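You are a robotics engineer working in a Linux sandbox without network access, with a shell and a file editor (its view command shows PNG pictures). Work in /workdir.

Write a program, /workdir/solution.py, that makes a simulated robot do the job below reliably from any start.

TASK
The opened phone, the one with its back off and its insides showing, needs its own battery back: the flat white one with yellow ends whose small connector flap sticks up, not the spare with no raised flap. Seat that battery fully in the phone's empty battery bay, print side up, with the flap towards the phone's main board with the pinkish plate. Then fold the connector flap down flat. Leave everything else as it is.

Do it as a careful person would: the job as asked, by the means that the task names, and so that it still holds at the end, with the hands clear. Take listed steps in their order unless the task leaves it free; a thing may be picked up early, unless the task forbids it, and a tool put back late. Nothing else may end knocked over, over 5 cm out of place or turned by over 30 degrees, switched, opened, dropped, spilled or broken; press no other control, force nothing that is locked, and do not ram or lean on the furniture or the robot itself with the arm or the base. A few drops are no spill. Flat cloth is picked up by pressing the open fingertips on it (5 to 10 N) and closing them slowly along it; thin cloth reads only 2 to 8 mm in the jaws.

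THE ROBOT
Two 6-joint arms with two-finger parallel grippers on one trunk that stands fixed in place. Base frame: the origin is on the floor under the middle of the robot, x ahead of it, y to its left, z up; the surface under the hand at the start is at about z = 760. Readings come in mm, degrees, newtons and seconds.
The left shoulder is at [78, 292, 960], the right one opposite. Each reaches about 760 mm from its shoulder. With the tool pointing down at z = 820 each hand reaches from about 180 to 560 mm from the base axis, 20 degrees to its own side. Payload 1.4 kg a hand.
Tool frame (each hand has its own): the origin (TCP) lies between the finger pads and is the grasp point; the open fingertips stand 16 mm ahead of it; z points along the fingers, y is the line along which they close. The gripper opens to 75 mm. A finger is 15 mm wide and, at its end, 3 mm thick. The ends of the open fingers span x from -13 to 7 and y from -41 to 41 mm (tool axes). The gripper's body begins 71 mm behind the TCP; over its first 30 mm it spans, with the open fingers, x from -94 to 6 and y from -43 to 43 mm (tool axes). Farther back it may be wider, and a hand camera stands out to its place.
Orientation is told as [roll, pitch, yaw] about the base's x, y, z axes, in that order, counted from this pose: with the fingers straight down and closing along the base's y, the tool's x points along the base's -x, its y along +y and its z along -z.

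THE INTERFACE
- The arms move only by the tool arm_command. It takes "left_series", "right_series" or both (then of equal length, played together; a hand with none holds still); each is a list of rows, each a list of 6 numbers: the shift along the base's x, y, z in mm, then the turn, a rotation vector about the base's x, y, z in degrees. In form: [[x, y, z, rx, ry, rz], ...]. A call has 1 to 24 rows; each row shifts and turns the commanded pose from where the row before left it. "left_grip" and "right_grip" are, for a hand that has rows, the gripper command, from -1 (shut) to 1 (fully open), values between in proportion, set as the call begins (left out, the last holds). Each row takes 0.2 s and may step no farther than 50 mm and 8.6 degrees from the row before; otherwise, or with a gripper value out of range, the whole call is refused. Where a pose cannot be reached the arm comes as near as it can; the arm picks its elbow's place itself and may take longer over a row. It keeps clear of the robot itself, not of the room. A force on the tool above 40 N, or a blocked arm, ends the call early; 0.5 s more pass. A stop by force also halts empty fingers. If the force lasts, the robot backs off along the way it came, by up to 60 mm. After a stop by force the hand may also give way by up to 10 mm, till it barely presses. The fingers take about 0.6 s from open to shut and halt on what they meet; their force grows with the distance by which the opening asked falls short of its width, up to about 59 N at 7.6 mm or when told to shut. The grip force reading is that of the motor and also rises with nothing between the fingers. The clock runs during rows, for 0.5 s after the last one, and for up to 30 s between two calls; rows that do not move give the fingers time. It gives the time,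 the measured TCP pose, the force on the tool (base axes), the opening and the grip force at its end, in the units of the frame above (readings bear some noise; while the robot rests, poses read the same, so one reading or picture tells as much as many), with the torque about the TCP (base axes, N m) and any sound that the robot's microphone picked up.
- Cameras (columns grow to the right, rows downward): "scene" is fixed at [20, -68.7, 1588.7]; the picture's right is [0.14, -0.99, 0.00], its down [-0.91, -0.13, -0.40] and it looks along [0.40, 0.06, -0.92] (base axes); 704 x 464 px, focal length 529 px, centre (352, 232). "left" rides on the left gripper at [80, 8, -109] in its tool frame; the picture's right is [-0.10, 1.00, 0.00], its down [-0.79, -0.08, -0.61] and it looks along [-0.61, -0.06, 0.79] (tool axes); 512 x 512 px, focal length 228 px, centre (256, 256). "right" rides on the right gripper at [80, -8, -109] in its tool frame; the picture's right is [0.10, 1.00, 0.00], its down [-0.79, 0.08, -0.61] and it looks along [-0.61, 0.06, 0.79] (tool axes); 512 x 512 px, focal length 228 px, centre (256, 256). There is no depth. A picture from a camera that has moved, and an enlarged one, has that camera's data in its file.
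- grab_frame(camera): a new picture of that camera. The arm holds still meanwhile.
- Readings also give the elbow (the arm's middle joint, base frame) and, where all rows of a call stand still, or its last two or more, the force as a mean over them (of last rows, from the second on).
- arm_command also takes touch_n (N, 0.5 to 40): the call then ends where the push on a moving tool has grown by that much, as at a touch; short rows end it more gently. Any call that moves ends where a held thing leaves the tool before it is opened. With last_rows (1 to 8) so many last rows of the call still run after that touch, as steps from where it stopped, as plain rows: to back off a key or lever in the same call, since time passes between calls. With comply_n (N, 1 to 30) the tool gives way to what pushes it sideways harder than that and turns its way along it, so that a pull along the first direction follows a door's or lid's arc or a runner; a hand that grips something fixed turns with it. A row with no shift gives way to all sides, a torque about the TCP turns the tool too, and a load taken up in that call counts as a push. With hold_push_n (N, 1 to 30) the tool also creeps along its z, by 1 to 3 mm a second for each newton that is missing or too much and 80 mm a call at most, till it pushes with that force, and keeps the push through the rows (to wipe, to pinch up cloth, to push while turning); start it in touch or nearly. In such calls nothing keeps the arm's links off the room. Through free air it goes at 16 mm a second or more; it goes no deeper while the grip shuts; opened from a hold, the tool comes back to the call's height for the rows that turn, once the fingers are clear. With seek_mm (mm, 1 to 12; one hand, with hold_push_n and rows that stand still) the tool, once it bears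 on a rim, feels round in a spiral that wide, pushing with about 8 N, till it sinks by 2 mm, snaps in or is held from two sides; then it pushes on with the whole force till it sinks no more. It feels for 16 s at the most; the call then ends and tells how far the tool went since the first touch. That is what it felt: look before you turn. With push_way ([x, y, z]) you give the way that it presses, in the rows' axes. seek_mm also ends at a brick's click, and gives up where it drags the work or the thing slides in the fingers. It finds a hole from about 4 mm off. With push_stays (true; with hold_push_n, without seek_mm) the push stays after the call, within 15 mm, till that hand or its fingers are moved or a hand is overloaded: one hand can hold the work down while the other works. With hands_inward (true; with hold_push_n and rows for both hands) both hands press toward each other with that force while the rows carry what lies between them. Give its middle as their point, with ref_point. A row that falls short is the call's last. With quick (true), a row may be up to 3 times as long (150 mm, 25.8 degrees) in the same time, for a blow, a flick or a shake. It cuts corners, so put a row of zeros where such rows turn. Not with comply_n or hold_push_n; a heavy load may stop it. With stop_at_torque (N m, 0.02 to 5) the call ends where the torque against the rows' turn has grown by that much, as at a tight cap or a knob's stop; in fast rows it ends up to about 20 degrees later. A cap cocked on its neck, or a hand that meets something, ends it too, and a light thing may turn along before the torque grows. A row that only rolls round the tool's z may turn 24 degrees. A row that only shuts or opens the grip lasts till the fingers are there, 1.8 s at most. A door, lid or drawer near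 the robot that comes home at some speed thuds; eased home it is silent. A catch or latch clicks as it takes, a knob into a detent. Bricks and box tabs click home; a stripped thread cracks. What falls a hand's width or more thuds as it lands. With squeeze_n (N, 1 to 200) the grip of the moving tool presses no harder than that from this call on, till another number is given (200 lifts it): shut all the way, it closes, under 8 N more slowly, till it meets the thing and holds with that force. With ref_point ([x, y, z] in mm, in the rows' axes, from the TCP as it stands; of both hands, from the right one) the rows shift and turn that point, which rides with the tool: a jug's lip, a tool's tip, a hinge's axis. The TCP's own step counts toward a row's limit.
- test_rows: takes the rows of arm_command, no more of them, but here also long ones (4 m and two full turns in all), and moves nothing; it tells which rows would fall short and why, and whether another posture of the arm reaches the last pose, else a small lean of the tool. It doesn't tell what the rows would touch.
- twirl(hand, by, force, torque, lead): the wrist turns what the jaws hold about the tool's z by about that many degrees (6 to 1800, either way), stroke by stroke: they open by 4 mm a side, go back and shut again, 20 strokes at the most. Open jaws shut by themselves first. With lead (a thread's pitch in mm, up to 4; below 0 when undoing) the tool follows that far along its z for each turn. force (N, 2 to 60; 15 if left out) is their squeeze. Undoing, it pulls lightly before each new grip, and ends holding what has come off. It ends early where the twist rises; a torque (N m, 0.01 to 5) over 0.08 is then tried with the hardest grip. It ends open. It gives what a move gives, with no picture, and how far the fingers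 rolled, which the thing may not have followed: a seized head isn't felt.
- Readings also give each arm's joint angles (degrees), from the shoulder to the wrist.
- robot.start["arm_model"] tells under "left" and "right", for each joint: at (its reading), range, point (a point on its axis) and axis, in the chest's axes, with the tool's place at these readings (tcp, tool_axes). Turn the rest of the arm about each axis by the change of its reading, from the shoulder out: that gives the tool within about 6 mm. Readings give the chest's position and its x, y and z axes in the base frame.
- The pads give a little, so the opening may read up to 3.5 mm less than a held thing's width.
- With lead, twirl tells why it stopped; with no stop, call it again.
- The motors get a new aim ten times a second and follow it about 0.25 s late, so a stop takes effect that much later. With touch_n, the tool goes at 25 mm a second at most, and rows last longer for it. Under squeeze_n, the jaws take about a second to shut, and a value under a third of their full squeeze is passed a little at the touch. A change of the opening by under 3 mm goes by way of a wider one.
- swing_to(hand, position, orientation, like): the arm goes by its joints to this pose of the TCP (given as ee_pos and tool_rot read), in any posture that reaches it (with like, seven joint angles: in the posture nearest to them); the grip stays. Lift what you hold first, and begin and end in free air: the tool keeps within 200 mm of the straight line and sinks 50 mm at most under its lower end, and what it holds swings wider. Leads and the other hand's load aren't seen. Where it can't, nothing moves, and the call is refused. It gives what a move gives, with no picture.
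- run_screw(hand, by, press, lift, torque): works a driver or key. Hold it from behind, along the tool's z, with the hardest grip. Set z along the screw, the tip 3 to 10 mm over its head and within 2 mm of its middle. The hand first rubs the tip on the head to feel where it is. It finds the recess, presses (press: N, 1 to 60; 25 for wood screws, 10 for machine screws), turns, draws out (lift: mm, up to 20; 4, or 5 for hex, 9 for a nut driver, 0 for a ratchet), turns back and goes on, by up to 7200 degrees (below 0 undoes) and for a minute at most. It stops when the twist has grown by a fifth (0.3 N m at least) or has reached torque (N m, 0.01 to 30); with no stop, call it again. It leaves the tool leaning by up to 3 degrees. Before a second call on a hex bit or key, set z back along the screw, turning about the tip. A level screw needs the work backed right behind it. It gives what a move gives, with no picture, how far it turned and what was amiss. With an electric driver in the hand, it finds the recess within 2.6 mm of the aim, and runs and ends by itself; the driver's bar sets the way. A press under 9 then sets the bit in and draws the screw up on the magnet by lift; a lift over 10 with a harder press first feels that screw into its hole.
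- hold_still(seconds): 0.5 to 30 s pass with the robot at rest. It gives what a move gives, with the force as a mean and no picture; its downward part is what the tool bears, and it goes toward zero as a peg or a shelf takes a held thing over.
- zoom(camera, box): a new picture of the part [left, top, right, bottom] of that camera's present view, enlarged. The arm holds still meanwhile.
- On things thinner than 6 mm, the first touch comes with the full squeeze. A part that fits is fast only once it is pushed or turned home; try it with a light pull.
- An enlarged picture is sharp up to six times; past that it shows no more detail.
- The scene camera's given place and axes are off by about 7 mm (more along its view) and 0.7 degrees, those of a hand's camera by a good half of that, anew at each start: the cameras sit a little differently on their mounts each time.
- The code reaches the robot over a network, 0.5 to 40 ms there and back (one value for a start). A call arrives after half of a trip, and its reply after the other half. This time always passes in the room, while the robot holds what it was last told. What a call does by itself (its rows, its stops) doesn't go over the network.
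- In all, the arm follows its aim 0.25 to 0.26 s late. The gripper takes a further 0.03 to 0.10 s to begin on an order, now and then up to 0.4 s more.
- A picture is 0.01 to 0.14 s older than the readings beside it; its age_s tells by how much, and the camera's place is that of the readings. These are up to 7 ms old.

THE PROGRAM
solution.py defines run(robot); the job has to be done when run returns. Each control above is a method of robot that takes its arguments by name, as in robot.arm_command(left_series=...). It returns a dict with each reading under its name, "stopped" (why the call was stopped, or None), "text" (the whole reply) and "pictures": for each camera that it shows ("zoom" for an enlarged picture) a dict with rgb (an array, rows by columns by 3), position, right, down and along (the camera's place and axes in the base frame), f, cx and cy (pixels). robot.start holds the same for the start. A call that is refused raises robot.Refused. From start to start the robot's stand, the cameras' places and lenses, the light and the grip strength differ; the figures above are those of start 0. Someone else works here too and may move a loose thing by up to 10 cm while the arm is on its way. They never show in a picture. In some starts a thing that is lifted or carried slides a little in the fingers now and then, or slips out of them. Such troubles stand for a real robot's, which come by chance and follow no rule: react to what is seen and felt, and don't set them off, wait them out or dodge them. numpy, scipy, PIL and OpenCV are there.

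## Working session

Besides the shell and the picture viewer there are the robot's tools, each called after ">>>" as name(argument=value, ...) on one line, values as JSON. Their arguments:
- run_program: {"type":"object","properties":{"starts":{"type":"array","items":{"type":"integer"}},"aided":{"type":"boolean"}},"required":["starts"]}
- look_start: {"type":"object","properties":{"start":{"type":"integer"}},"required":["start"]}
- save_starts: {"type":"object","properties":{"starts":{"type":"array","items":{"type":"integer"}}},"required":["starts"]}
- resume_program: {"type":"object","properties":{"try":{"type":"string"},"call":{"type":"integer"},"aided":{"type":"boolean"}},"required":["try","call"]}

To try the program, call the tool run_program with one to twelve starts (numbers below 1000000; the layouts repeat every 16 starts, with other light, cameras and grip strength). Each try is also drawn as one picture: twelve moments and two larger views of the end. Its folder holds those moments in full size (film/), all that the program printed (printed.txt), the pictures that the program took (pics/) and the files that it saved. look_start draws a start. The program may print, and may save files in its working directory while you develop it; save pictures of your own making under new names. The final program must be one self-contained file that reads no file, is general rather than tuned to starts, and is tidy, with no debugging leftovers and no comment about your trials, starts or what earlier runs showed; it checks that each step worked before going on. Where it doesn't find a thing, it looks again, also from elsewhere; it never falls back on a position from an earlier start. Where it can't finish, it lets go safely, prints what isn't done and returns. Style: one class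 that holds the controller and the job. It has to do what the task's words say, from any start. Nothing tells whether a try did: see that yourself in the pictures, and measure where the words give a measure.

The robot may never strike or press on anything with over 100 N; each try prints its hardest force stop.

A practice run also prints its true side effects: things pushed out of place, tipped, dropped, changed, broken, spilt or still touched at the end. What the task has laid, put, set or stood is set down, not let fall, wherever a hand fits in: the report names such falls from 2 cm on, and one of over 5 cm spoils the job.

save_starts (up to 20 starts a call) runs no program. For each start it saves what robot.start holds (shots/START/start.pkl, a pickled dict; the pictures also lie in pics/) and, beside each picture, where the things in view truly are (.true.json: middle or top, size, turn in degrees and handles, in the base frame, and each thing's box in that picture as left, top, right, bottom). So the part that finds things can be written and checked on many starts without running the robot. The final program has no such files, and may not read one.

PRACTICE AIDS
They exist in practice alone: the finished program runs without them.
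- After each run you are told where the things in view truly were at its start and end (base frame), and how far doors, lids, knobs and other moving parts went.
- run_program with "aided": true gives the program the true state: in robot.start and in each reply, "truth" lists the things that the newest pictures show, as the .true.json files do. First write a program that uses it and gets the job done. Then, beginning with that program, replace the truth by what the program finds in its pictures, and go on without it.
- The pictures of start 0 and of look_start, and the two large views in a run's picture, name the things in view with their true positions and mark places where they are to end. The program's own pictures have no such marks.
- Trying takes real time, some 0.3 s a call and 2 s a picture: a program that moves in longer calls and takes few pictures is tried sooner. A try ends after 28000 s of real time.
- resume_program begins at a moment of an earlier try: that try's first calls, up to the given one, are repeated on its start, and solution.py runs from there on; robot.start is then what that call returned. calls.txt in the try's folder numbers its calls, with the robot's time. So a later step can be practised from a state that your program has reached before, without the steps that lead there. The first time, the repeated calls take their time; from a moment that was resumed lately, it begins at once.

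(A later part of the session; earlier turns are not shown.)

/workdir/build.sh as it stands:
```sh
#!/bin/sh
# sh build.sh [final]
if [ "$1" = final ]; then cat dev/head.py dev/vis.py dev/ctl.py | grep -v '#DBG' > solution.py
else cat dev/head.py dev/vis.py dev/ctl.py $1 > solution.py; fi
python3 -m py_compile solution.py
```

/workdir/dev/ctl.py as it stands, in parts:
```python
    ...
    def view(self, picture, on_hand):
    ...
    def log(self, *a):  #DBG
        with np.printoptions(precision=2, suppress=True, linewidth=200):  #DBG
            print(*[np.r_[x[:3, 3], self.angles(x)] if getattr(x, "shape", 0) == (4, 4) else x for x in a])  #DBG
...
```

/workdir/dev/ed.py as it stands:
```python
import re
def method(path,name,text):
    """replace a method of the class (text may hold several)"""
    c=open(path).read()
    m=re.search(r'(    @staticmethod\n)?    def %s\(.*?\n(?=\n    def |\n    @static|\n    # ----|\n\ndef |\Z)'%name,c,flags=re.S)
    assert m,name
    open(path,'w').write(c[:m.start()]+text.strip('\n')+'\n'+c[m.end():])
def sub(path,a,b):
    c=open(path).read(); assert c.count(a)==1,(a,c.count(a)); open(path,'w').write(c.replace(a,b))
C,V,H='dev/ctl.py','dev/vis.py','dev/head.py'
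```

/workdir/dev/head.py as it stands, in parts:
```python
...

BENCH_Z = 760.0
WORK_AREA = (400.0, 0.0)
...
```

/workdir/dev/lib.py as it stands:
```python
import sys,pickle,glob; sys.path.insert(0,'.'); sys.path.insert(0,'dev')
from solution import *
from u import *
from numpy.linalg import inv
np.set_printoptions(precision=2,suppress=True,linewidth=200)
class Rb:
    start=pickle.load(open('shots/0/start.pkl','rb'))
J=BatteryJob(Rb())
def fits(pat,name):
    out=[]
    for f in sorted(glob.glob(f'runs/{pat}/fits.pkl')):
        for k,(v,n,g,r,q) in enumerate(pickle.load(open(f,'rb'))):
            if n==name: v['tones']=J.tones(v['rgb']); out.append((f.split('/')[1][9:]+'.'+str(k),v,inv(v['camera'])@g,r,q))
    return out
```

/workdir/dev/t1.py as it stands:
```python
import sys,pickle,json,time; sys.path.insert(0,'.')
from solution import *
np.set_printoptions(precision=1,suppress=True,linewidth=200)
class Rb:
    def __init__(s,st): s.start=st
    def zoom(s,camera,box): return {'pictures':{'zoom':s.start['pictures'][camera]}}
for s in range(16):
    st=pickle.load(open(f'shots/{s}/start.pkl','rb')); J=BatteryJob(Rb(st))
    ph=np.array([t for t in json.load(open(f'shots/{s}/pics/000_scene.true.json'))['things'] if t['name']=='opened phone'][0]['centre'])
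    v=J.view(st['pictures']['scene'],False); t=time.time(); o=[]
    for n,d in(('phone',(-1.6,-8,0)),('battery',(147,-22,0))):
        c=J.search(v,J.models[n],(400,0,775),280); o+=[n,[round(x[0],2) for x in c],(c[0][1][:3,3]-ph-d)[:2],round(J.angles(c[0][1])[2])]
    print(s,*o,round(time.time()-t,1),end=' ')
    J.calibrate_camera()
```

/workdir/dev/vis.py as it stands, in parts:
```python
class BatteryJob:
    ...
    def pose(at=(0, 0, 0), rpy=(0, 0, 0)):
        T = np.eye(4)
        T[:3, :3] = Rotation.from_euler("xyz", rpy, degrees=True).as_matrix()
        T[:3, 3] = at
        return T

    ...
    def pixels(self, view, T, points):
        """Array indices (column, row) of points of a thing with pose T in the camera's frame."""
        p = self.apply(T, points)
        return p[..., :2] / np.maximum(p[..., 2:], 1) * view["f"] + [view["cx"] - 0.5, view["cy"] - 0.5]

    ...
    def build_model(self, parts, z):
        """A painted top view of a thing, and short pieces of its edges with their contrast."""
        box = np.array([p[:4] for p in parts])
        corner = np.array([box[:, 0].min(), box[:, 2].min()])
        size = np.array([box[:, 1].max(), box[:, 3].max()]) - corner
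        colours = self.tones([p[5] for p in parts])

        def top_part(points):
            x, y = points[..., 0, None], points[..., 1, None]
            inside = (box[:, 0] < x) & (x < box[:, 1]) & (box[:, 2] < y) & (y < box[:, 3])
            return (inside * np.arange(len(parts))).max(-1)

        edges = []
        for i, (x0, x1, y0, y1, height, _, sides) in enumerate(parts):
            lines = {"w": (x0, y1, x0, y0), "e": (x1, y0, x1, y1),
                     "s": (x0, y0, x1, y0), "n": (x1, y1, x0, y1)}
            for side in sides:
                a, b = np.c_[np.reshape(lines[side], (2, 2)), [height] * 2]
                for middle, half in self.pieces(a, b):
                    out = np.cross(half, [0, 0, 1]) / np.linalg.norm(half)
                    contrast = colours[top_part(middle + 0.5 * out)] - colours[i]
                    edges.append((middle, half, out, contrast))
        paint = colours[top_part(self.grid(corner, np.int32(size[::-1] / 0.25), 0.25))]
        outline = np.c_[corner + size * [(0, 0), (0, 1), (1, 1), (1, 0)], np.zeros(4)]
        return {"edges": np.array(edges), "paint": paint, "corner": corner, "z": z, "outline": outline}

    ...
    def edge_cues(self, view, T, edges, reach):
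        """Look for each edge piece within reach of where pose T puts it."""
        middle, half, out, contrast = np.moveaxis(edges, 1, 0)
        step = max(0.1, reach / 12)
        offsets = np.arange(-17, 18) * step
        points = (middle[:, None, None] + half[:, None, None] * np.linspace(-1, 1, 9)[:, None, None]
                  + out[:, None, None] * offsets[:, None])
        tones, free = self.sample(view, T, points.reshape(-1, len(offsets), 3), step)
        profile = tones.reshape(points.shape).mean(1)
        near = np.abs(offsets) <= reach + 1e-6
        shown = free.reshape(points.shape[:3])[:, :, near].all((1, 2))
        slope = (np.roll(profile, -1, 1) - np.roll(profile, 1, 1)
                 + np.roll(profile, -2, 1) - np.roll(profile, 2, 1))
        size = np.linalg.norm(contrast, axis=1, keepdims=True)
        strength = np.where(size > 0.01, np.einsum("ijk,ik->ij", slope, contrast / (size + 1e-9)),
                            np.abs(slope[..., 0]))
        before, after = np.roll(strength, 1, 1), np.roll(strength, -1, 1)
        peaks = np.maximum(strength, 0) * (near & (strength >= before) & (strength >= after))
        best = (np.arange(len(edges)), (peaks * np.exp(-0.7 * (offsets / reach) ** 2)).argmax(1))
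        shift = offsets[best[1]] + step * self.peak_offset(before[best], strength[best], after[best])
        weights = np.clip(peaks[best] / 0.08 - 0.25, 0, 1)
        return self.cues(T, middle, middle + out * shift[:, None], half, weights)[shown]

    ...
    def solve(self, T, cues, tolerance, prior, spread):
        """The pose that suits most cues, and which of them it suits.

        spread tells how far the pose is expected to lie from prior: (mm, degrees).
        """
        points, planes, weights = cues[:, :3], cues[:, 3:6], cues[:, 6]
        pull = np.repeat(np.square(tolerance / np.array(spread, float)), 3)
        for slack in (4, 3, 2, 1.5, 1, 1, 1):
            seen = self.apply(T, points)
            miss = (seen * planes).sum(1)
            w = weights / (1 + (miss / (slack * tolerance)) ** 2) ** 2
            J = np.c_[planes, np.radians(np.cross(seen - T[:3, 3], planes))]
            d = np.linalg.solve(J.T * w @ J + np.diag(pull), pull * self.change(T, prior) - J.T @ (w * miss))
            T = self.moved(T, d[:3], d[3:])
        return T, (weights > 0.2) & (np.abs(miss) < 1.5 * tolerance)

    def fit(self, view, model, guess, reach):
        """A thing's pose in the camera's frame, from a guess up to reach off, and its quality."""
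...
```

View /workdir/pics/a.png

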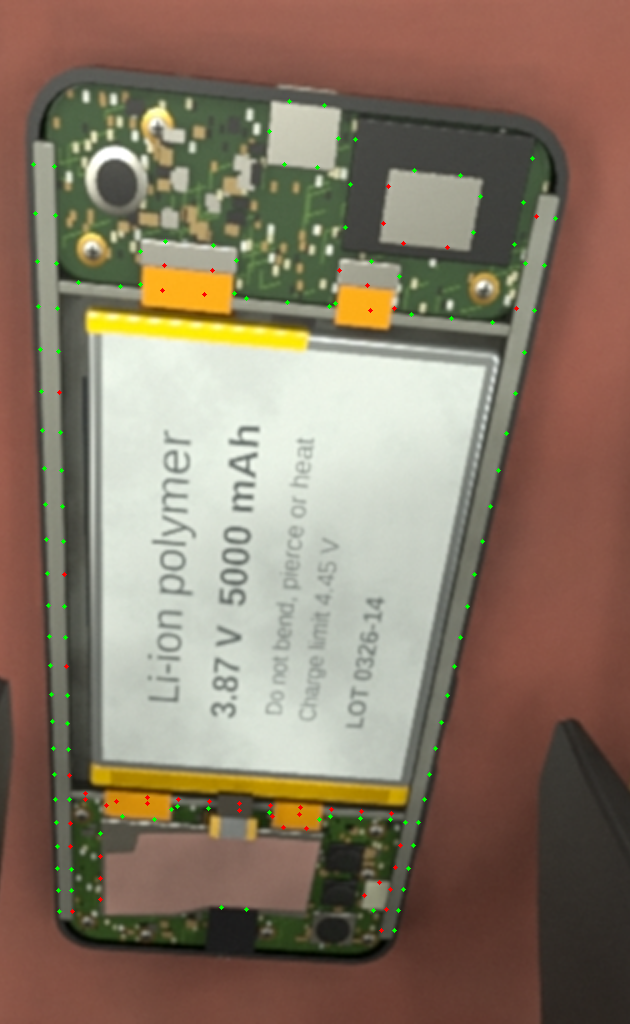

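```bash
cd /workdir; python3 - <<'E'
import sys; sys.path.insert(0,'dev')
from ed import *
method(V,'tones','''
    @staticmethod
    def tones(rgb):
        """Brightness and two colour differences, on a scale where light and cast are offsets."""
        return np.log(np.float32(rgb) + BLACK_LEVEL) @ TONE_MIX.T
''')
sub(H,'BENCH_Z = 760.0','''BLACK_LEVEL = 25
TONE_MIX = np.float32([[0.2, 0.2, 0.2], [0.8, -0.8, 0], [0.4, 0.4, -0.8]])

BENCH_Z = 760.0''')
method(V,'sample','''
    def sample(self, view, T, points, step, layer="tones"):
        """The picture's values at a grid of points that lie step apart, and which of them are in view."""
        grid = np.float32(self.pixels(view, T, points))
        image, blur = np.float32(view[layer]), 0.4 * step * view["f"] / max(T[2, 3], 50)
        if blur > 0.5:
            image = cv2.GaussianBlur(image, (0, 0), blur)
        return (cv2.remap(image, grid, None, cv2.INTER_LINEAR, borderMode=cv2.BORDER_REPLICATE),
                cv2.remap(view["free"], grid, None, cv2.INTER_NEAREST) > 0)
''')
sub(V,'''        tones, free = self.sample(view, T, points.reshape(-1, len(offsets), 3), step)
        profile = tones.reshape(points.shape).mean(1)
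''','''        rgb, free = self.sample(view, T, points.reshape(-1, len(offsets), 3), step, "rgb")
        profile = rgb.reshape(points.shape).mean(1) + BLACK_LEVEL
        profile = profile / profile.mean(1, keepdims=True) @ TONE_MIX.T  # linear, so blur shifts no edge
''')
sub(V,'''                    contrast = colours[top_part(middle + 0.5 * out)] - colours[i]
                    edges.append((middle, half, out, contrast))
''','''                    if top_part(middle - 0.7 * out) == i:
                        edges.append((middle, half, out, colours[top_part(middle + 0.5 * out)] - colours[i]))
''')
sub(V,'(np.abs(miss) < 1.5 * tolerance)','(np.abs(miss) < 2 * tolerance)')
E
sh build.sh; cat > dev/t6.py <<'E'
from lib import *
from multiprocessing import Pool
cv2.setNumThreads(1)
M=J.models['phone']; F=fits(sys.argv[1],'phone'); seen=set(); G=[]
for f in F:
    key=f[1]['rgb'].tobytes()[:3000]
    if key not in seen: seen.add(key); G.append(f)
def one(k):
    id,v,g,r,q=G[k]; rng=np.random.default_rng(k)
    T,q=max((J.fit(v,M,g,r) for r in(3,6,24)),key=lambda a:a[1]); bad=[]
    if q>.4:
        for _ in range(6):
            g=T@J.pose(rng.normal(0,1,3)*(5,2,1.5),rng.normal(0,.7,3)); U,p=J.fit(v,M,g,3); d=inv(T)@U
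            if np.abs(d[:3,3]).max()>.7: bad.append(p)
    return id,q,max(bad+[0])
with Pool(8) as p: R=p.map(one,range(len(G)))
for s in dict.fromkeys(r[0].split('.')[0] for r in R):
    a=np.array([r[1:] for r in R if r[0].startswith(s+'.')]); print(s,np.sort(a[:,0]),'wrong:',np.sort(a[:,1])[-3:])
E
nproc; time python3 dev/t6.py '011*'; python3 dev/t1.py | sed 's/.*mount//' | cut -c1-60
```

```text
2
17 [0.06 0.1  0.93 0.95 0.95 0.96 0.96 0.96 0.97 0.97 0.97 0.98] wrong: [0.41 0.57 0.57]
20 [0.03 0.74 0.83 0.83 0.85 0.87 0.88 0.9  0.9  0.91 0.91 0.94 0.95 0.96 0.97 0.98] wrong: [0.43 0.44 0.5 ]
21 [0.09 0.97 0.97 0.99] wrong: [0.21 0.21 0.31]
22 [0.02 0.88 0.91 0.94 0.94 0.97 0.97 0.98 0.98 0.99 1.  ] wrong: [0.41 0.56 0.67]
23 [0.06 0.89 0.89 0.92 0.93 0.95 0.96 0.96 0.97 0.98] wrong: [0.41 0.47 0.52]
24 [0.   0.87 0.88 0.9  0.94 0.98 0.98 0.99 0.99 0.99] wrong: [0.41 0.42 0.6 ]
 [1 1 1 1 1 1 1 1 1 1 0 1 1 1] [-3.5  -0.25  1.95] [-0.16  0
 [1 1 1 1 0 0 0 1 1 1 1 1 1 1] [ 9.82  0.66 -7.11] [-0.26  0
 [1 1 1 1 1 1 1 1 1 1 0 1 1 1] [-1.61  0.98  0.07] [ 0.13  1
 [1 1 1 1 0 0 1 1 1 1 1 1 1 1] [-5.8   4.38  5.95] [-0.08 -0
 [1 1 1 1 1 1 1 1 1 1 1 1 1 1] [1.55 2.15 0.72] [-0.14 -0.63
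 [1 1 1 1 1 1 1 1 1 1 1 1 1 1] [-1.93  4.7  -6.49] [-0.05 -0
 [1 1 1 1 1 0 0 1 1 1 1 1 1 1] [-1.67 -2.59 -0.62] [ 0.1  -0
 [1 1 1 1 1 1 1 1 1 1 1 1 1 1] [ 2.58 -1.19 -6.6 ] [ 0.24  0
 [1 1 1 1 1 1 1 1 1 1 1 1 1 1] [ 3.92  3.67 -3.71] [ 0.37  0
 [1 1 1 1 1 1 1 1 1 1 1 1 1 1] [-4.58  3.17  3.  ] [-0.04  0
 [1 1 1 1 1 1 1 1 1 1 1 1 1 1] [ 3.06  1.13 -4.12] [ 0.44  0
 [1 1 1 0 1 1 1 1 1 1 1 1 1 1] [-2.57  2.46  6.87] [-0.29  0
 [1 1 1 1 0 0 0 1 1 1 1 1 1 1] [-2.78  1.22  5.86] [-0.31 -0
 [1 1 1 1 1 1 1 1 1 1 1 1 1 1] [ 2.62  6.73 -4.  ] [ 0.17  0
 [1 1 1 1 1 1 1 1 1 1 1 1 1 1] [-0.21  2.03 -2.14] [ 0.32  0
 [1 1 1 0 1 1 0 1 1 1 1 1 1 0] [ 6.81 -0.11 -7.88] [-0.42  0
real	0m20.658s
user	0m37.867s
sys	0m0.991s
```

```bash
cd /workdir && cat build.sh && cat dev/ed.py && cat dev/head.py && cat dev/vis.py
```

```text
#!/bin/sh
# sh build.sh [final]
if [ "$1" = final ]; then cat dev/head.py dev/vis.py dev/ctl.py | grep -v '#DBG' > solution.py
else cat dev/head.py dev/vis.py dev/ctl.py $1 > solution.py; fi
python3 -m py_compile solution.py
import re
def method(path,name,text):
    """replace a method of the class (text may hold several)"""
    c=open(path).read()
    m=re.search(r'(    @staticmethod\n)?    def %s\(.*?\n(?=\n    def |\n    @static|\n    # ----|\n\ndef |\Z)'%name,c,flags=re.S)
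    assert m,name
    open(path,'w').write(c[:m.start()]+text.strip('\n')+'\n'+c[m.end():])
def sub(path,a,b):
    c=open(path).read(); assert c.count(a)==1,(a,c.count(a)); open(path,'w').write(c.replace(a,b))
C,V,H='dev/ctl.py','dev/vis.py','dev/head.py'
"""Seat the phone's own battery in its bay and fold the connector flap down.

Lengths are in mm, angles in degrees, poses are 4 x 4 matrices.
"""
import base64

import cv2
import numpy as np
from scipy.spatial.transform import Rotation

# The phone's frame lies in the middle of the bay, level with its side rails; x points to the
# main board. A part is (x0, x1, y0, y1, z, colour, its sharp sides: w = x0, e = x1, s = y0, n = y1).
DARK, GREY, LIGHT = (55, 54, 54), (130, 130, 124), (190, 188, 185)
GREEN, ORANGE, COPPER = (55, 74, 42), (225, 140, 45), (185, 112, 45)
PHONE_PARTS = [
    (-73.7, 90.3, -38.0, 38.0, -0.3, DARK, ""),
    (-72.0, 88.5, -35.0, 35.0, -3.0, GREEN, ""),
    (-45.9, 45.9, -34.0, 34.0, -4.5, (115, 115, 108), ""),
    (-45.9, -20.0, -34.0, 34.0, -4.5, (95, 94, 86), ""),
    (-33.1, 33.0, -30.7, -21.7, -4.45, (65, 72, 76), "w"),
    (9.05, 37.55, 19.7, 31.4, -4.45, (140, 135, 85), "wes"),
    (-45.9, 34.0, -21.7, -7.45, -4.45, COPPER, "n"),
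    (34.0, 45.9, -26.0, -13.0, -4.45, COPPER, ""),
    (-36.7, 45.9, 7.1, 16.2, -4.3, COPPER, ""),
    (-18.4, 2.75, -3.4, 5.3, -4.45, DARK, "wes"),
    (4.55, 33.95, -2.7, 6.0, -4.45, DARK, "wes"),
    (-17.1, -1.9, 5.9, 17.0, -4.1, LIGHT, "wen"),
    (21.25, 32.6, 7.0, 16.5, -4.1, LIGHT, "wen"),
    (-47.5, -45.9, -34.0, 34.0, -0.3, GREY, "we"),
    (45.9, 47.5, -34.0, 34.0, -0.3, GREY, "we"),
    (-65.0, 81.0, -36.8, -34.0, 0.0, GREY, "sn"),
    (-65.0, 81.0, 34.0, 36.8, 0.0, GREY, "sn"),
    (-71.5, -55.4, 7.15, 31.8, -0.35, DARK, "sn"),
    (-65.9, -56.9, 12.4, 25.5, 0.1, LIGHT, "wesn"),
    (-72.3, -65.0, -4.7, 4.7, -0.3, LIGHT, "wesn"),
    (-54.1, -50.85, 7.0, 15.9, 0.1, LIGHT, "wsn"),
    (-54.1, -50.85, -21.9, -8.0, 0.1, LIGHT, "wsn"),
    (-50.85, -45.4, 7.0, 15.9, 0.1, ORANGE, "wsn"),
    (-50.85, -45.4, -21.9, -8.0, 0.1, ORANGE, "wsn"),
    (45.4, 50.9, 6.9, 16.5, 0.1, ORANGE, "esn"),
    (45.4, 50.9, -26.7, -13.6, 0.1, ORANGE, "esn"),
    (53.3, 77.5, -27.9, 17.3, -0.7, (190, 150, 140), "s"),
    (74.4, 90.0, -4.4, 6.4, -0.25, DARK, "w"),
    (64.8, 72.85, 28.85, 34.0, -0.8, LIGHT, "wes"),
    (55.5, 84.5, 19.0, 27.5, 0.0, DARK, ""),
]
BAY = np.array([45.9, 34.0])  # half its length and width

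# The battery's frame lies in the middle of its printed face; x points to the flap.
YELLOW, LABEL, GOLD = (205, 160, 45), (200, 200, 195), (185, 135, 65)
BATTERY_PARTS = [
    (-43.6, 39.4, -31.5, 31.5, 0.0, LABEL, ""),
    (-41.6, 37.2, -29.42, 29.42, 0.0, LABEL, "wesn"),
    (-43.9, -41.6, -31.5, 1.5, 0.0, YELLOW, "n"),
    (39.4, 43.95, -31.5, 31.5, -0.9, YELLOW, "w"),
]
BATTERY = np.array([44.0, 31.75])  # half its length and width
THICKNESS = 4.3
# The flap's frame lies on its hinge; x points to the plug at its end.
HINGE = (43.8, -3.0, 0.5)
FLAP_PARTS = [
    (0.3, 4.0, -3.4, 3.4, 0.5, DARK),
    (4.3, 8.3, -4.5, -2.8, 1.0, GOLD),
    (4.3, 8.3, -2.8, 2.8, 1.0, (120, 120, 120)),
    (4.3, 8.3, 2.8, 4.5, 1.0, GOLD),
]
# The lettering on the label: a one-bit PNG in steps of 0.25 mm from PRINT_CORNER.
PRINT_CORNER = (-32.0, -23.0)
PRINT_PNG = """
iVBORw0KGgoAAAANSUhEUgAAAPAAAAC4AQAAAAD1JVw+AAAEs0lEQVRYw+3Xv27bRhgA8O98rI8BCJ7SLDRKkLIdZJZToKBRQlKR
oujWV1DiILO2cgiiU2iEGoSoY4YgeYWO2UqVQZQhcPoGPcNDtpRuFw0E2eORtihLcoakQIvqW0Toh7v7eH95AP+DUGaPmwDsIuuz
RwIovIQ3c+YrWcYn58YCe6zHWqP3Hh7iBCUcWk9JUkmtx7Kw93vq4CFNccahl9CUzJj0xzxOmg7RLUp8DvF9k1YY+6zLPcskukkC
xIG7JpHcmbEjTHfxo5xNBwdVhkbOuu7gx7DAKGCeYH0lZ9OczSrT4xDign3JmzkfVbnIHDFwBJM5/mxc4bxt4sy3zWacvxiWjFZy
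rJtYdotZdkvJPosFI8GE4EXun/KcuU4pmeRMnwuOsrPKs1AwcJ3IEeOmHNDJOfegYwjW0BSmHNrid0P0dcaXzB2+ahV0P4rdy9m+
nOnlvI51fDis5X+zc57K3xRSJHY8sU3i0E7pFGxecCLXUuZnOJVMQjuzE2jJYhY6Z5IVzOzUcqHpVRhHkyCg+bbsEqaDaYGTLwz6
DKUw9Tj2J8GIlExz9ox8caT4CCVZhU0qjhrTBFl3K8VvcZZx4k/8EfGPRGuCmWhbLrpmE4/wuxNO+hP8loxEapYNOKRJ0SGuRQIc
jUt+nolDw8o5BsoKJv6MRRFqAuJ5t5QcSPZzfgYlmy60ispp5o8LHkkmIqfYtYrMc45EadEtIvM8HfIiZ/2M7TMORtQiov+mZWlX
soVPSg6oeGfJnmuZZ4xyRu/8tyS1fxEsjgGvabn3PcluwRkuBxTlbCeuHNCc/xIsJoOYDkSMnti0waNT046rs8cERxw+ZzsTasMG
W6+0dfxXv2/VfBIXj83KN2+Vsdwx0cnZ5lnhfLNCSDKWyyEaxwkOQptiCg/Ajnj8I5qMGYmKNl7eNh6jYWdvGMHwOzDvNYYHaHjH
0e7hIq+NK4cwqDfCW7XvH4Jx/aoSweArQ9sp+NsN9ZHkg8ZrwXevHvo5qyX/cJKI0o1WeHv/tSydYhjcNNTPC35ZN3OG8AAEq9dr
mxie3DDUm2XlNVk5hLdKVm7BQPBewW8axiN400EDkfkr0O7WtAN0eM/QOpF876fH8UOYiPfuU/YA0Zdo+rXohhoJe2VPzW4J+PKx
2fgoXscnj31FrALR7YNiirbmtvt2HT2Wq0CuFMGNuetgpwMjcWJ0zrm8t5RRb0NfcLw/VUk03f45medGGzFWgzu76kDZHdxGQ6hX
uRbuM7gKN7A6UL/UdpBygZm4CNZg5xtV1Rva7liZuxjCFqtr9Rq7sa2q+E9lu3ah9BWo27wV7myrA7im1NULmVOoa+IbfmdbdMs1
bReU9hxvwt6haPvOtvpE2TV2DWUvnGdb2SjWBIq6Sre8DSwLdPngfIAhXs/fdfzbA4UexSH5bdkqMBEncdoKuJ30Qm2Bmygme0f7
r7p2fMoX2UI/wdavjaMGGnOuL/AX4ujeChuag8ZhZ5G3+gy/4I7k7lIm09haxcbYnzieu4qdY/+94a6svHfcPzKsriYyD5dk3oqY
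7uhd8WLh8RJ2KCenf7QmMWJZlC7hGJ9mLZ8j1gqSpWPSXp+0/2j8DRw+DK/YJUAdAAAAAElFTkSuQmCC
"""

# The hand's frame lies between the ends of its fingers; z runs up them, x away from the camera.
TCP_IN_HAND = (0.5, 0.0, 16.0)
CAMERA_AT = (-79.5, -8.0, 125.0)
CAMERA_AXES = [(-0.0975, 0.9952, 0.0), (0.7864, 0.0770, 0.6128), (0.6099, 0.0597, -0.7902)]
# A finger, with y counted from its pad: lines (from, to, outward) of its outline, and its hull.
FINGER_OUTLINE = [
    ((-4.5, 3.65, 1.8), (-4.5, 7.25, 21.6), (0, 0.98, -0.18)),
    ((-3.5, 0.0, 0.0), (4.0, 0.0, 0.0), (0, -1, 0)),
    ((7.6, 0.0, 2.1), (16.9, 0.0, 12.5), (0, -1, 0)),
    ((-5.5, 1.2, 0.0), (-5.5, 2.3, 0.0), (-0.79, 0, -0.61)),
]
FINGER_HULL = [(-7, -1, -1), (-7, 4.5, -1), (6, -1, -1), (-7, 33, 73), (70, -1, 73), (-7, -1, 73)]

BLACK_LEVEL = 25
TONE_MIX = np.float32([[0.2, 0.2, 0.2], [0.8, -0.8, 0], [0.4, 0.4, -0.8]])

BENCH_Z = 760.0
WORK_AREA = (400.0, 0.0)
REST = {"left": (280.0, 290.0, 990.0), "right": (260.0, -220.0, 990.0)}
CARRY_HEIGHT = 25.0  # of the battery's underside over the phone
FLAT, RAISED = 4.0, 12.0  # flap angles
SQUEEZE, MAX_PUSH = 25.0, 22.0  # N
MAX_LAG = np.array([10, 10, 12, 3, 3, 3])  # how far the aim may lie beyond the goal
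BEARING_LAG = 10.5  # an aim this far under the hand means that the fingers bear on something


class BatteryJob:
    """The right hand does the work, steered by its own camera."""

    def __init__(self, robot):
        self.robot = robot
        self.now = robot.start
        self.models = {"phone": self.build_model(PHONE_PARTS, -3.0),
                       "battery": self.build_model(BATTERY_PARTS, 0.0)}
        self.add_print(self.models["battery"])
        self.mount = self.pose(CAMERA_AT)
        self.mount[:3, :3] = Rotation.from_matrix(np.transpose(CAMERA_AXES)).as_matrix()
        self.skew = np.zeros(3)  # turns the hand's orientation as read into the true one
        self.aim = self.tcp()
        self.places = {}
        self.spares = []  # where batteries with no raised flap lie
        self.identified = False
        self.held = None  # the battery's pose in the hand
        self.source = None  # the hand's pose as it took the battery
        self.snapped = False

    # ---- geometry ----

    @staticmethod
    def pose(at=(0, 0, 0), rpy=(0, 0, 0)):
        T = np.eye(4)
        T[:3, :3] = Rotation.from_euler("xyz", rpy, degrees=True).as_matrix()
        T[:3, 3] = at
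        return T

    @staticmethod
    def apply(T, points):
        return np.asarray(points, float) @ T[:3, :3].T + T[:3, 3]

    @staticmethod
    def angles(T):
        return Rotation.from_matrix(T[:3, :3]).as_euler("xyz", degrees=True)

    @staticmethod
    def change(A, B):
        """The shift and the rotation vector that lead from pose A to pose B."""
        turn = Rotation.from_matrix(B[:3, :3] @ A[:3, :3].T)
        return np.r_[B[:3, 3] - A[:3, 3], turn.as_rotvec(degrees=True)]

    @staticmethod
    def moved(T, shift, turn=(0, 0, 0)):
        out = T.copy()
        out[:3, 3] += shift
        out[:3, :3] = Rotation.from_rotvec(turn, degrees=True).as_matrix() @ T[:3, :3]
        return out

    # ---- pictures and models ----

    @staticmethod
    def tones(rgb):
        """Brightness and two colour differences, on a scale where light and cast are offsets."""
        return np.log(np.float32(rgb) + BLACK_LEVEL) @ TONE_MIX.T

    def pixels(self, view, T, points):
        """Array indices (column, row) of points of a thing with pose T in the camera's frame."""
        p = self.apply(T, points)
        return p[..., :2] / np.maximum(p[..., 2:], 1) * view["f"] + [view["cx"] - 0.5, view["cy"] - 0.5]

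    def sample(self, view, T, points, step, layer="tones"):
        """The picture's values at a grid of points that lie step apart, and which of them are in view."""
        grid = np.float32(self.pixels(view, T, points))
        image, blur = np.float32(view[layer]), 0.4 * step * view["f"] / max(T[2, 3], 50)
        if blur > 0.5:
            image = cv2.GaussianBlur(image, (0, 0), blur)
        return (cv2.remap(image, grid, None, cv2.INTER_LINEAR, borderMode=cv2.BORDER_REPLICATE),
                cv2.remap(view["free"], grid, None, cv2.INTER_NEAREST) > 0)

    @staticmethod
    def grid(corner, shape, step, z=0.0):
        rows, cols = np.indices(shape[:2])
        return np.dstack([corner[0] + (cols + 0.5) * step, corner[1] + (rows + 0.5) * step,
                          np.full(rows.shape, z)])

    def build_model(self, parts, z):
        """A painted top view of a thing, and short pieces of its edges with their contrast."""
        box = np.array([p[:4] for p in parts])
        corner = np.array([box[:, 0].min(), box[:, 2].min()])
        size = np.array([box[:, 1].max(), box[:, 3].max()]) - corner
        colours = self.tones([p[5] for p in parts])

        def top_part(points):
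            x, y = points[..., 0, None], points[..., 1, None]
            inside = (box[:, 0] < x) & (x < box[:, 1]) & (box[:, 2] < y) & (y < box[:, 3])
            return (inside * np.arange(len(parts))).max(-1)

        edges = []
        for i, (x0, x1, y0, y1, height, _, sides) in enumerate(parts):
            lines = {"w": (x0, y1, x0, y0), "e": (x1, y0, x1, y1),
                     "s": (x0, y0, x1, y0), "n": (x1, y1, x0, y1)}
            for side in sides:
                a, b = np.c_[np.reshape(lines[side], (2, 2)), [height] * 2]
                for middle, half in self.pieces(a, b):
                    out = np.cross(half, [0, 0, 1]) / np.linalg.norm(half)
                    if top_part(middle - 0.7 * out) == i:
                        edges.append((middle, half, out, colours[top_part(middle + 0.5 * out)] - colours[i]))
        paint = colours[top_part(self.grid(corner, np.int32(size[::-1] / 0.25), 0.25))]
        outline = np.c_[corner + size * [(0, 0), (0, 1), (1, 1), (1, 0)], np.zeros(4)]
        return {"edges": np.array(edges), "paint": paint, "corner": corner, "z": z, "outline": outline}

    @staticmethod
    def add_print(model):
        png = np.frombuffer(base64.b64decode(PRINT_PNG), np.uint8)
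        ink = (cv2.imdecode(png, cv2.IMREAD_GRAYSCALE) > 0)[..., None] * np.float32([-0.35, 0, 0])
        col, row = np.int32(np.round((PRINT_CORNER - model["corner"]) / 0.25))
        model["paint"][row:row + ink.shape[0], col:col + ink.shape[1]] += ink
        model["print"] = {"paint": ink, "corner": np.array(PRINT_CORNER), "z": 0.0, "fine": True}

    @staticmethod
    def pieces(a, b):
        """Middles and half-lengths of pieces of about 6 mm along a line."""
        count = max(1, round(np.linalg.norm(b - a) / 6))
        return [(a + (b - a) * (k + 0.5) / count, 0.38 * (b - a) / count) for k in range(count)]

    @staticmethod
    def coarse(paint, step):
        """A top view, given in steps of 0.25 mm, in larger steps."""
        k = round(step / 0.25)
        rows, cols = paint.shape[0] // k, paint.shape[1] // k
        soft = cv2.GaussianBlur(paint, (0, 0), 0.35 * k)[:rows * k, :cols * k]
        return cv2.resize(soft, (cols, rows), interpolation=cv2.INTER_AREA)

    # ---- fitting a model to a picture ----

    @staticmethod
    def peak_offset(before, at, after):
        return np.clip(0.5 * (after - before) / np.maximum(2 * at - before - after, 1e-9), -0.5, 0.5)

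    def cues(self, T, points, found, along, weights):
        """Rows of: a model point, the plane of sight in which it was found, and a weight."""
        planes = np.cross(self.apply(T, found), along @ T[:3, :3].T)
        return np.c_[points, planes / np.linalg.norm(planes, axis=1, keepdims=True), weights]

    def edge_cues(self, view, T, edges, reach):
        """Look for each edge piece within reach of where pose T puts it."""
        middle, half, out, contrast = np.moveaxis(edges, 1, 0)
        step = max(0.1, reach / 12)
        offsets = np.arange(-17, 18) * step
        points = (middle[:, None, None] + half[:, None, None] * np.linspace(-1, 1, 9)[:, None, None]
                  + out[:, None, None] * offsets[:, None])
        rgb, free = self.sample(view, T, points.reshape(-1, len(offsets), 3), step, "rgb")
        profile = rgb.reshape(points.shape).mean(1) + BLACK_LEVEL
        profile = profile / profile.mean(1, keepdims=True) @ TONE_MIX.T  # linear, so blur shifts no edge
        near = np.abs(offsets) <= reach + 1e-6
        shown = free.reshape(points.shape[:3])[:, :, near].all((1, 2))
        slope = (np.roll(profile, -1, 1) - np.roll(profile, 1, 1)
                 + np.roll(profile, -2, 1) - np.roll(profile, 2, 1))
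        size = np.linalg.norm(contrast, axis=1, keepdims=True)
        strength = np.where(size > 0.01, np.einsum("ijk,ik->ij", slope, contrast / (size + 1e-9)),
                            np.abs(slope[..., 0]))
        before, after = np.roll(strength, 1, 1), np.roll(strength, -1, 1)
        peaks = np.maximum(strength, 0) * (near & (strength >= before) & (strength >= after))
        best = (np.arange(len(edges)), (peaks * np.exp(-0.7 * (offsets / reach) ** 2)).argmax(1))
        shift = offsets[best[1]] + step * self.peak_offset(before[best], strength[best], after[best])
        weights = np.clip(peaks[best] / 0.08 - 0.25, 0, 1)
        return self.cues(T, middle, middle + out * shift[:, None], half, weights)[shown]

    def patch_cues(self, view, T, model, step, side, reach):
        """Look for square patches of a top view within reach of where pose T puts them."""
        paint = self.coarse(model["paint"], step)
        n, r = round(side / step), round(reach / step) + 1
        points = self.grid(model["corner"] - r * step, np.add(paint.shape[:2], 2 * r), step, model["z"])
        tones, free = self.sample(view, T, points, step)
        if model.get("fine"):
            paint, tones = (a[..., 0] - cv2.GaussianBlur(a[..., 0], (0, 0), 5) for a in (paint, tones))
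        rows = [np.zeros((0, 7))]
        starts = [np.linspace(0, m - n, int(np.ceil(2 * m / n)) - 1).astype(int) for m in paint.shape[:2]]
        for i in starts[0]:
            for j in starts[1]:
                patch = paint[i:i + n, j:j + n]
                if patch.std((0, 1)).max() < 0.03 or free[i + r:i + r + n, j + r:j + r + n].mean() < 0.9:
                    continue
                match = cv2.matchTemplate(tones[i:i + n + 2 * r, j:j + n + 2 * r], patch, cv2.TM_CCOEFF_NORMED)
                v, u = np.add(np.unravel_index(match[1:-1, 1:-1].argmax(), (2 * r - 1,) * 2), 1)
                shift = step * np.array([u - r + self.peak_offset(*match[v, u - 1:u + 2]),
                                         v - r + self.peak_offset(*match[v - 1:v + 2, u]), 0])
                middle = np.tile(points[i + r:i + r + n, j + r:j + r + n].mean((0, 1)), (2, 1))
                detail = np.array([np.square(np.diff(patch, axis=a)).sum() for a in (0, 1)])
                weights = np.clip(4 * detail / detail.sum(), 0, 1) * np.clip(4 * match[v, u] - 1.6, 0, 1)
                rows.append(self.cues(T, middle, middle + shift, np.eye(3)[:2], weights))
        return np.vstack(rows)

    def solve(self, T, cues, tolerance, prior, spread):
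        """The pose that suits most cues, and which of them it suits.

        spread tells how far the pose is expected to lie from prior: (mm, degrees).
        """
        points, planes, weights = cues[:, :3], cues[:, 3:6], cues[:, 6]
        pull = np.repeat(np.square(tolerance / np.array(spread, float)), 3)
        for slack in (4, 3, 2, 1.5, 1, 1, 1):
            seen = self.apply(T, points)
            miss = (seen * planes).sum(1)
            w = weights / (1 + (miss / (slack * tolerance)) ** 2) ** 2
            J = np.c_[planes, np.radians(np.cross(seen - T[:3, 3], planes))]
            d = np.linalg.solve(J.T * w @ J + np.diag(pull), pull * self.change(T, prior) - J.T @ (w * miss))
            T = self.moved(T, d[:3], d[3:])
        return T, (weights > 0.2) & (np.abs(miss) < 2 * tolerance)

    def fit(self, view, model, guess, reach):
        """A thing's pose in the camera's frame, from a guess up to reach off, and its quality."""
        def refined(cues, tolerance):
            return self.solve(T, cues, tolerance, guess, (3 * reach, 12))

        T = guess
        for r in (24, 24, 12, 12, 6, 6):
            if r <= reach:
                T, _ = refined(self.patch_cues(view, T, model, 1.0, 28 + r // 2, r), 1.5)
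        fine = max(0.12, 0.4 * T[2, 3] / view["f"])
        if "print" in model:
            for step, r in ((0.5, 5), (0.5, 2), (0.25, 1)):
                cues = self.patch_cues(view, T, model["print"], step, 32 * step, r)
                T, suited = refined(cues, max(fine, step / 2))
            for r in (1.0, 0.5):
                T, _ = refined(np.vstack([cues, self.edge_cues(view, T, model["edges"], r)]), fine)
        else:
            for r in (3, 2, 1.2, 0.7):
                cues = self.edge_cues(view, T, model["edges"], r)
                T, suited = refined(cues, max(fine, r / 6))
        way = np.abs(cues[:, 3:6] @ T[:3, :2]).argmax(1)
        return T, min(suited[way == k].sum() / max((way == k).sum(), 10) for k in (0, 1))

    def search(self, view, model, centre, radius, step=2.0, count=8):
        """The best matches (score, pose) of a thing lying level within radius of centre."""
        paint = self.coarse(model["paint"], step)
        r = round(radius / step)
        points = self.grid(model["corner"] - r * step, np.add(paint.shape[:2], 2 * r), step, model["z"])
        found = []
        for yaw in range(0, 360, 6):
            frame = self.pose(centre, (0, 0, yaw))
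            tones, free = self.sample(view, np.linalg.inv(view["camera"]) @ frame, points, step)
            match = cv2.matchTemplate(tones, paint, cv2.TM_CCOEFF_NORMED)
            shown = cv2.boxFilter(np.float32(free), -1, paint.shape[1::-1], anchor=(0, 0))
            match[shown[:match.shape[0], :match.shape[1]] < 0.7] = 0
            for _ in range(count):
                _, score, _, (u, v) = cv2.minMaxLoc(match)
                found.append((score, frame @ self.pose(((u - r) * step, (v - r) * step, 0))))
                cv2.circle(match, (u, v), round(25 / step), 0, -1)
        best = []
        for score, T in sorted(found, key=lambda f: -f[0]):
            gaps = [self.change(T, other) for _, other in best]
            if len(best) < count and all(np.linalg.norm(g[:3]) > 20 or abs(g[5]) > 40 for g in gaps):
                best.append((score, T))
        return best

    def hide(self, view, T, corners):
        """Mark what a convex body with pose T in the camera's frame covers."""
        hull = cv2.convexHull(np.int32(self.pixels(view, T, corners)))
        cv2.fillConvexPoly(view["free"], hull, 0)
```

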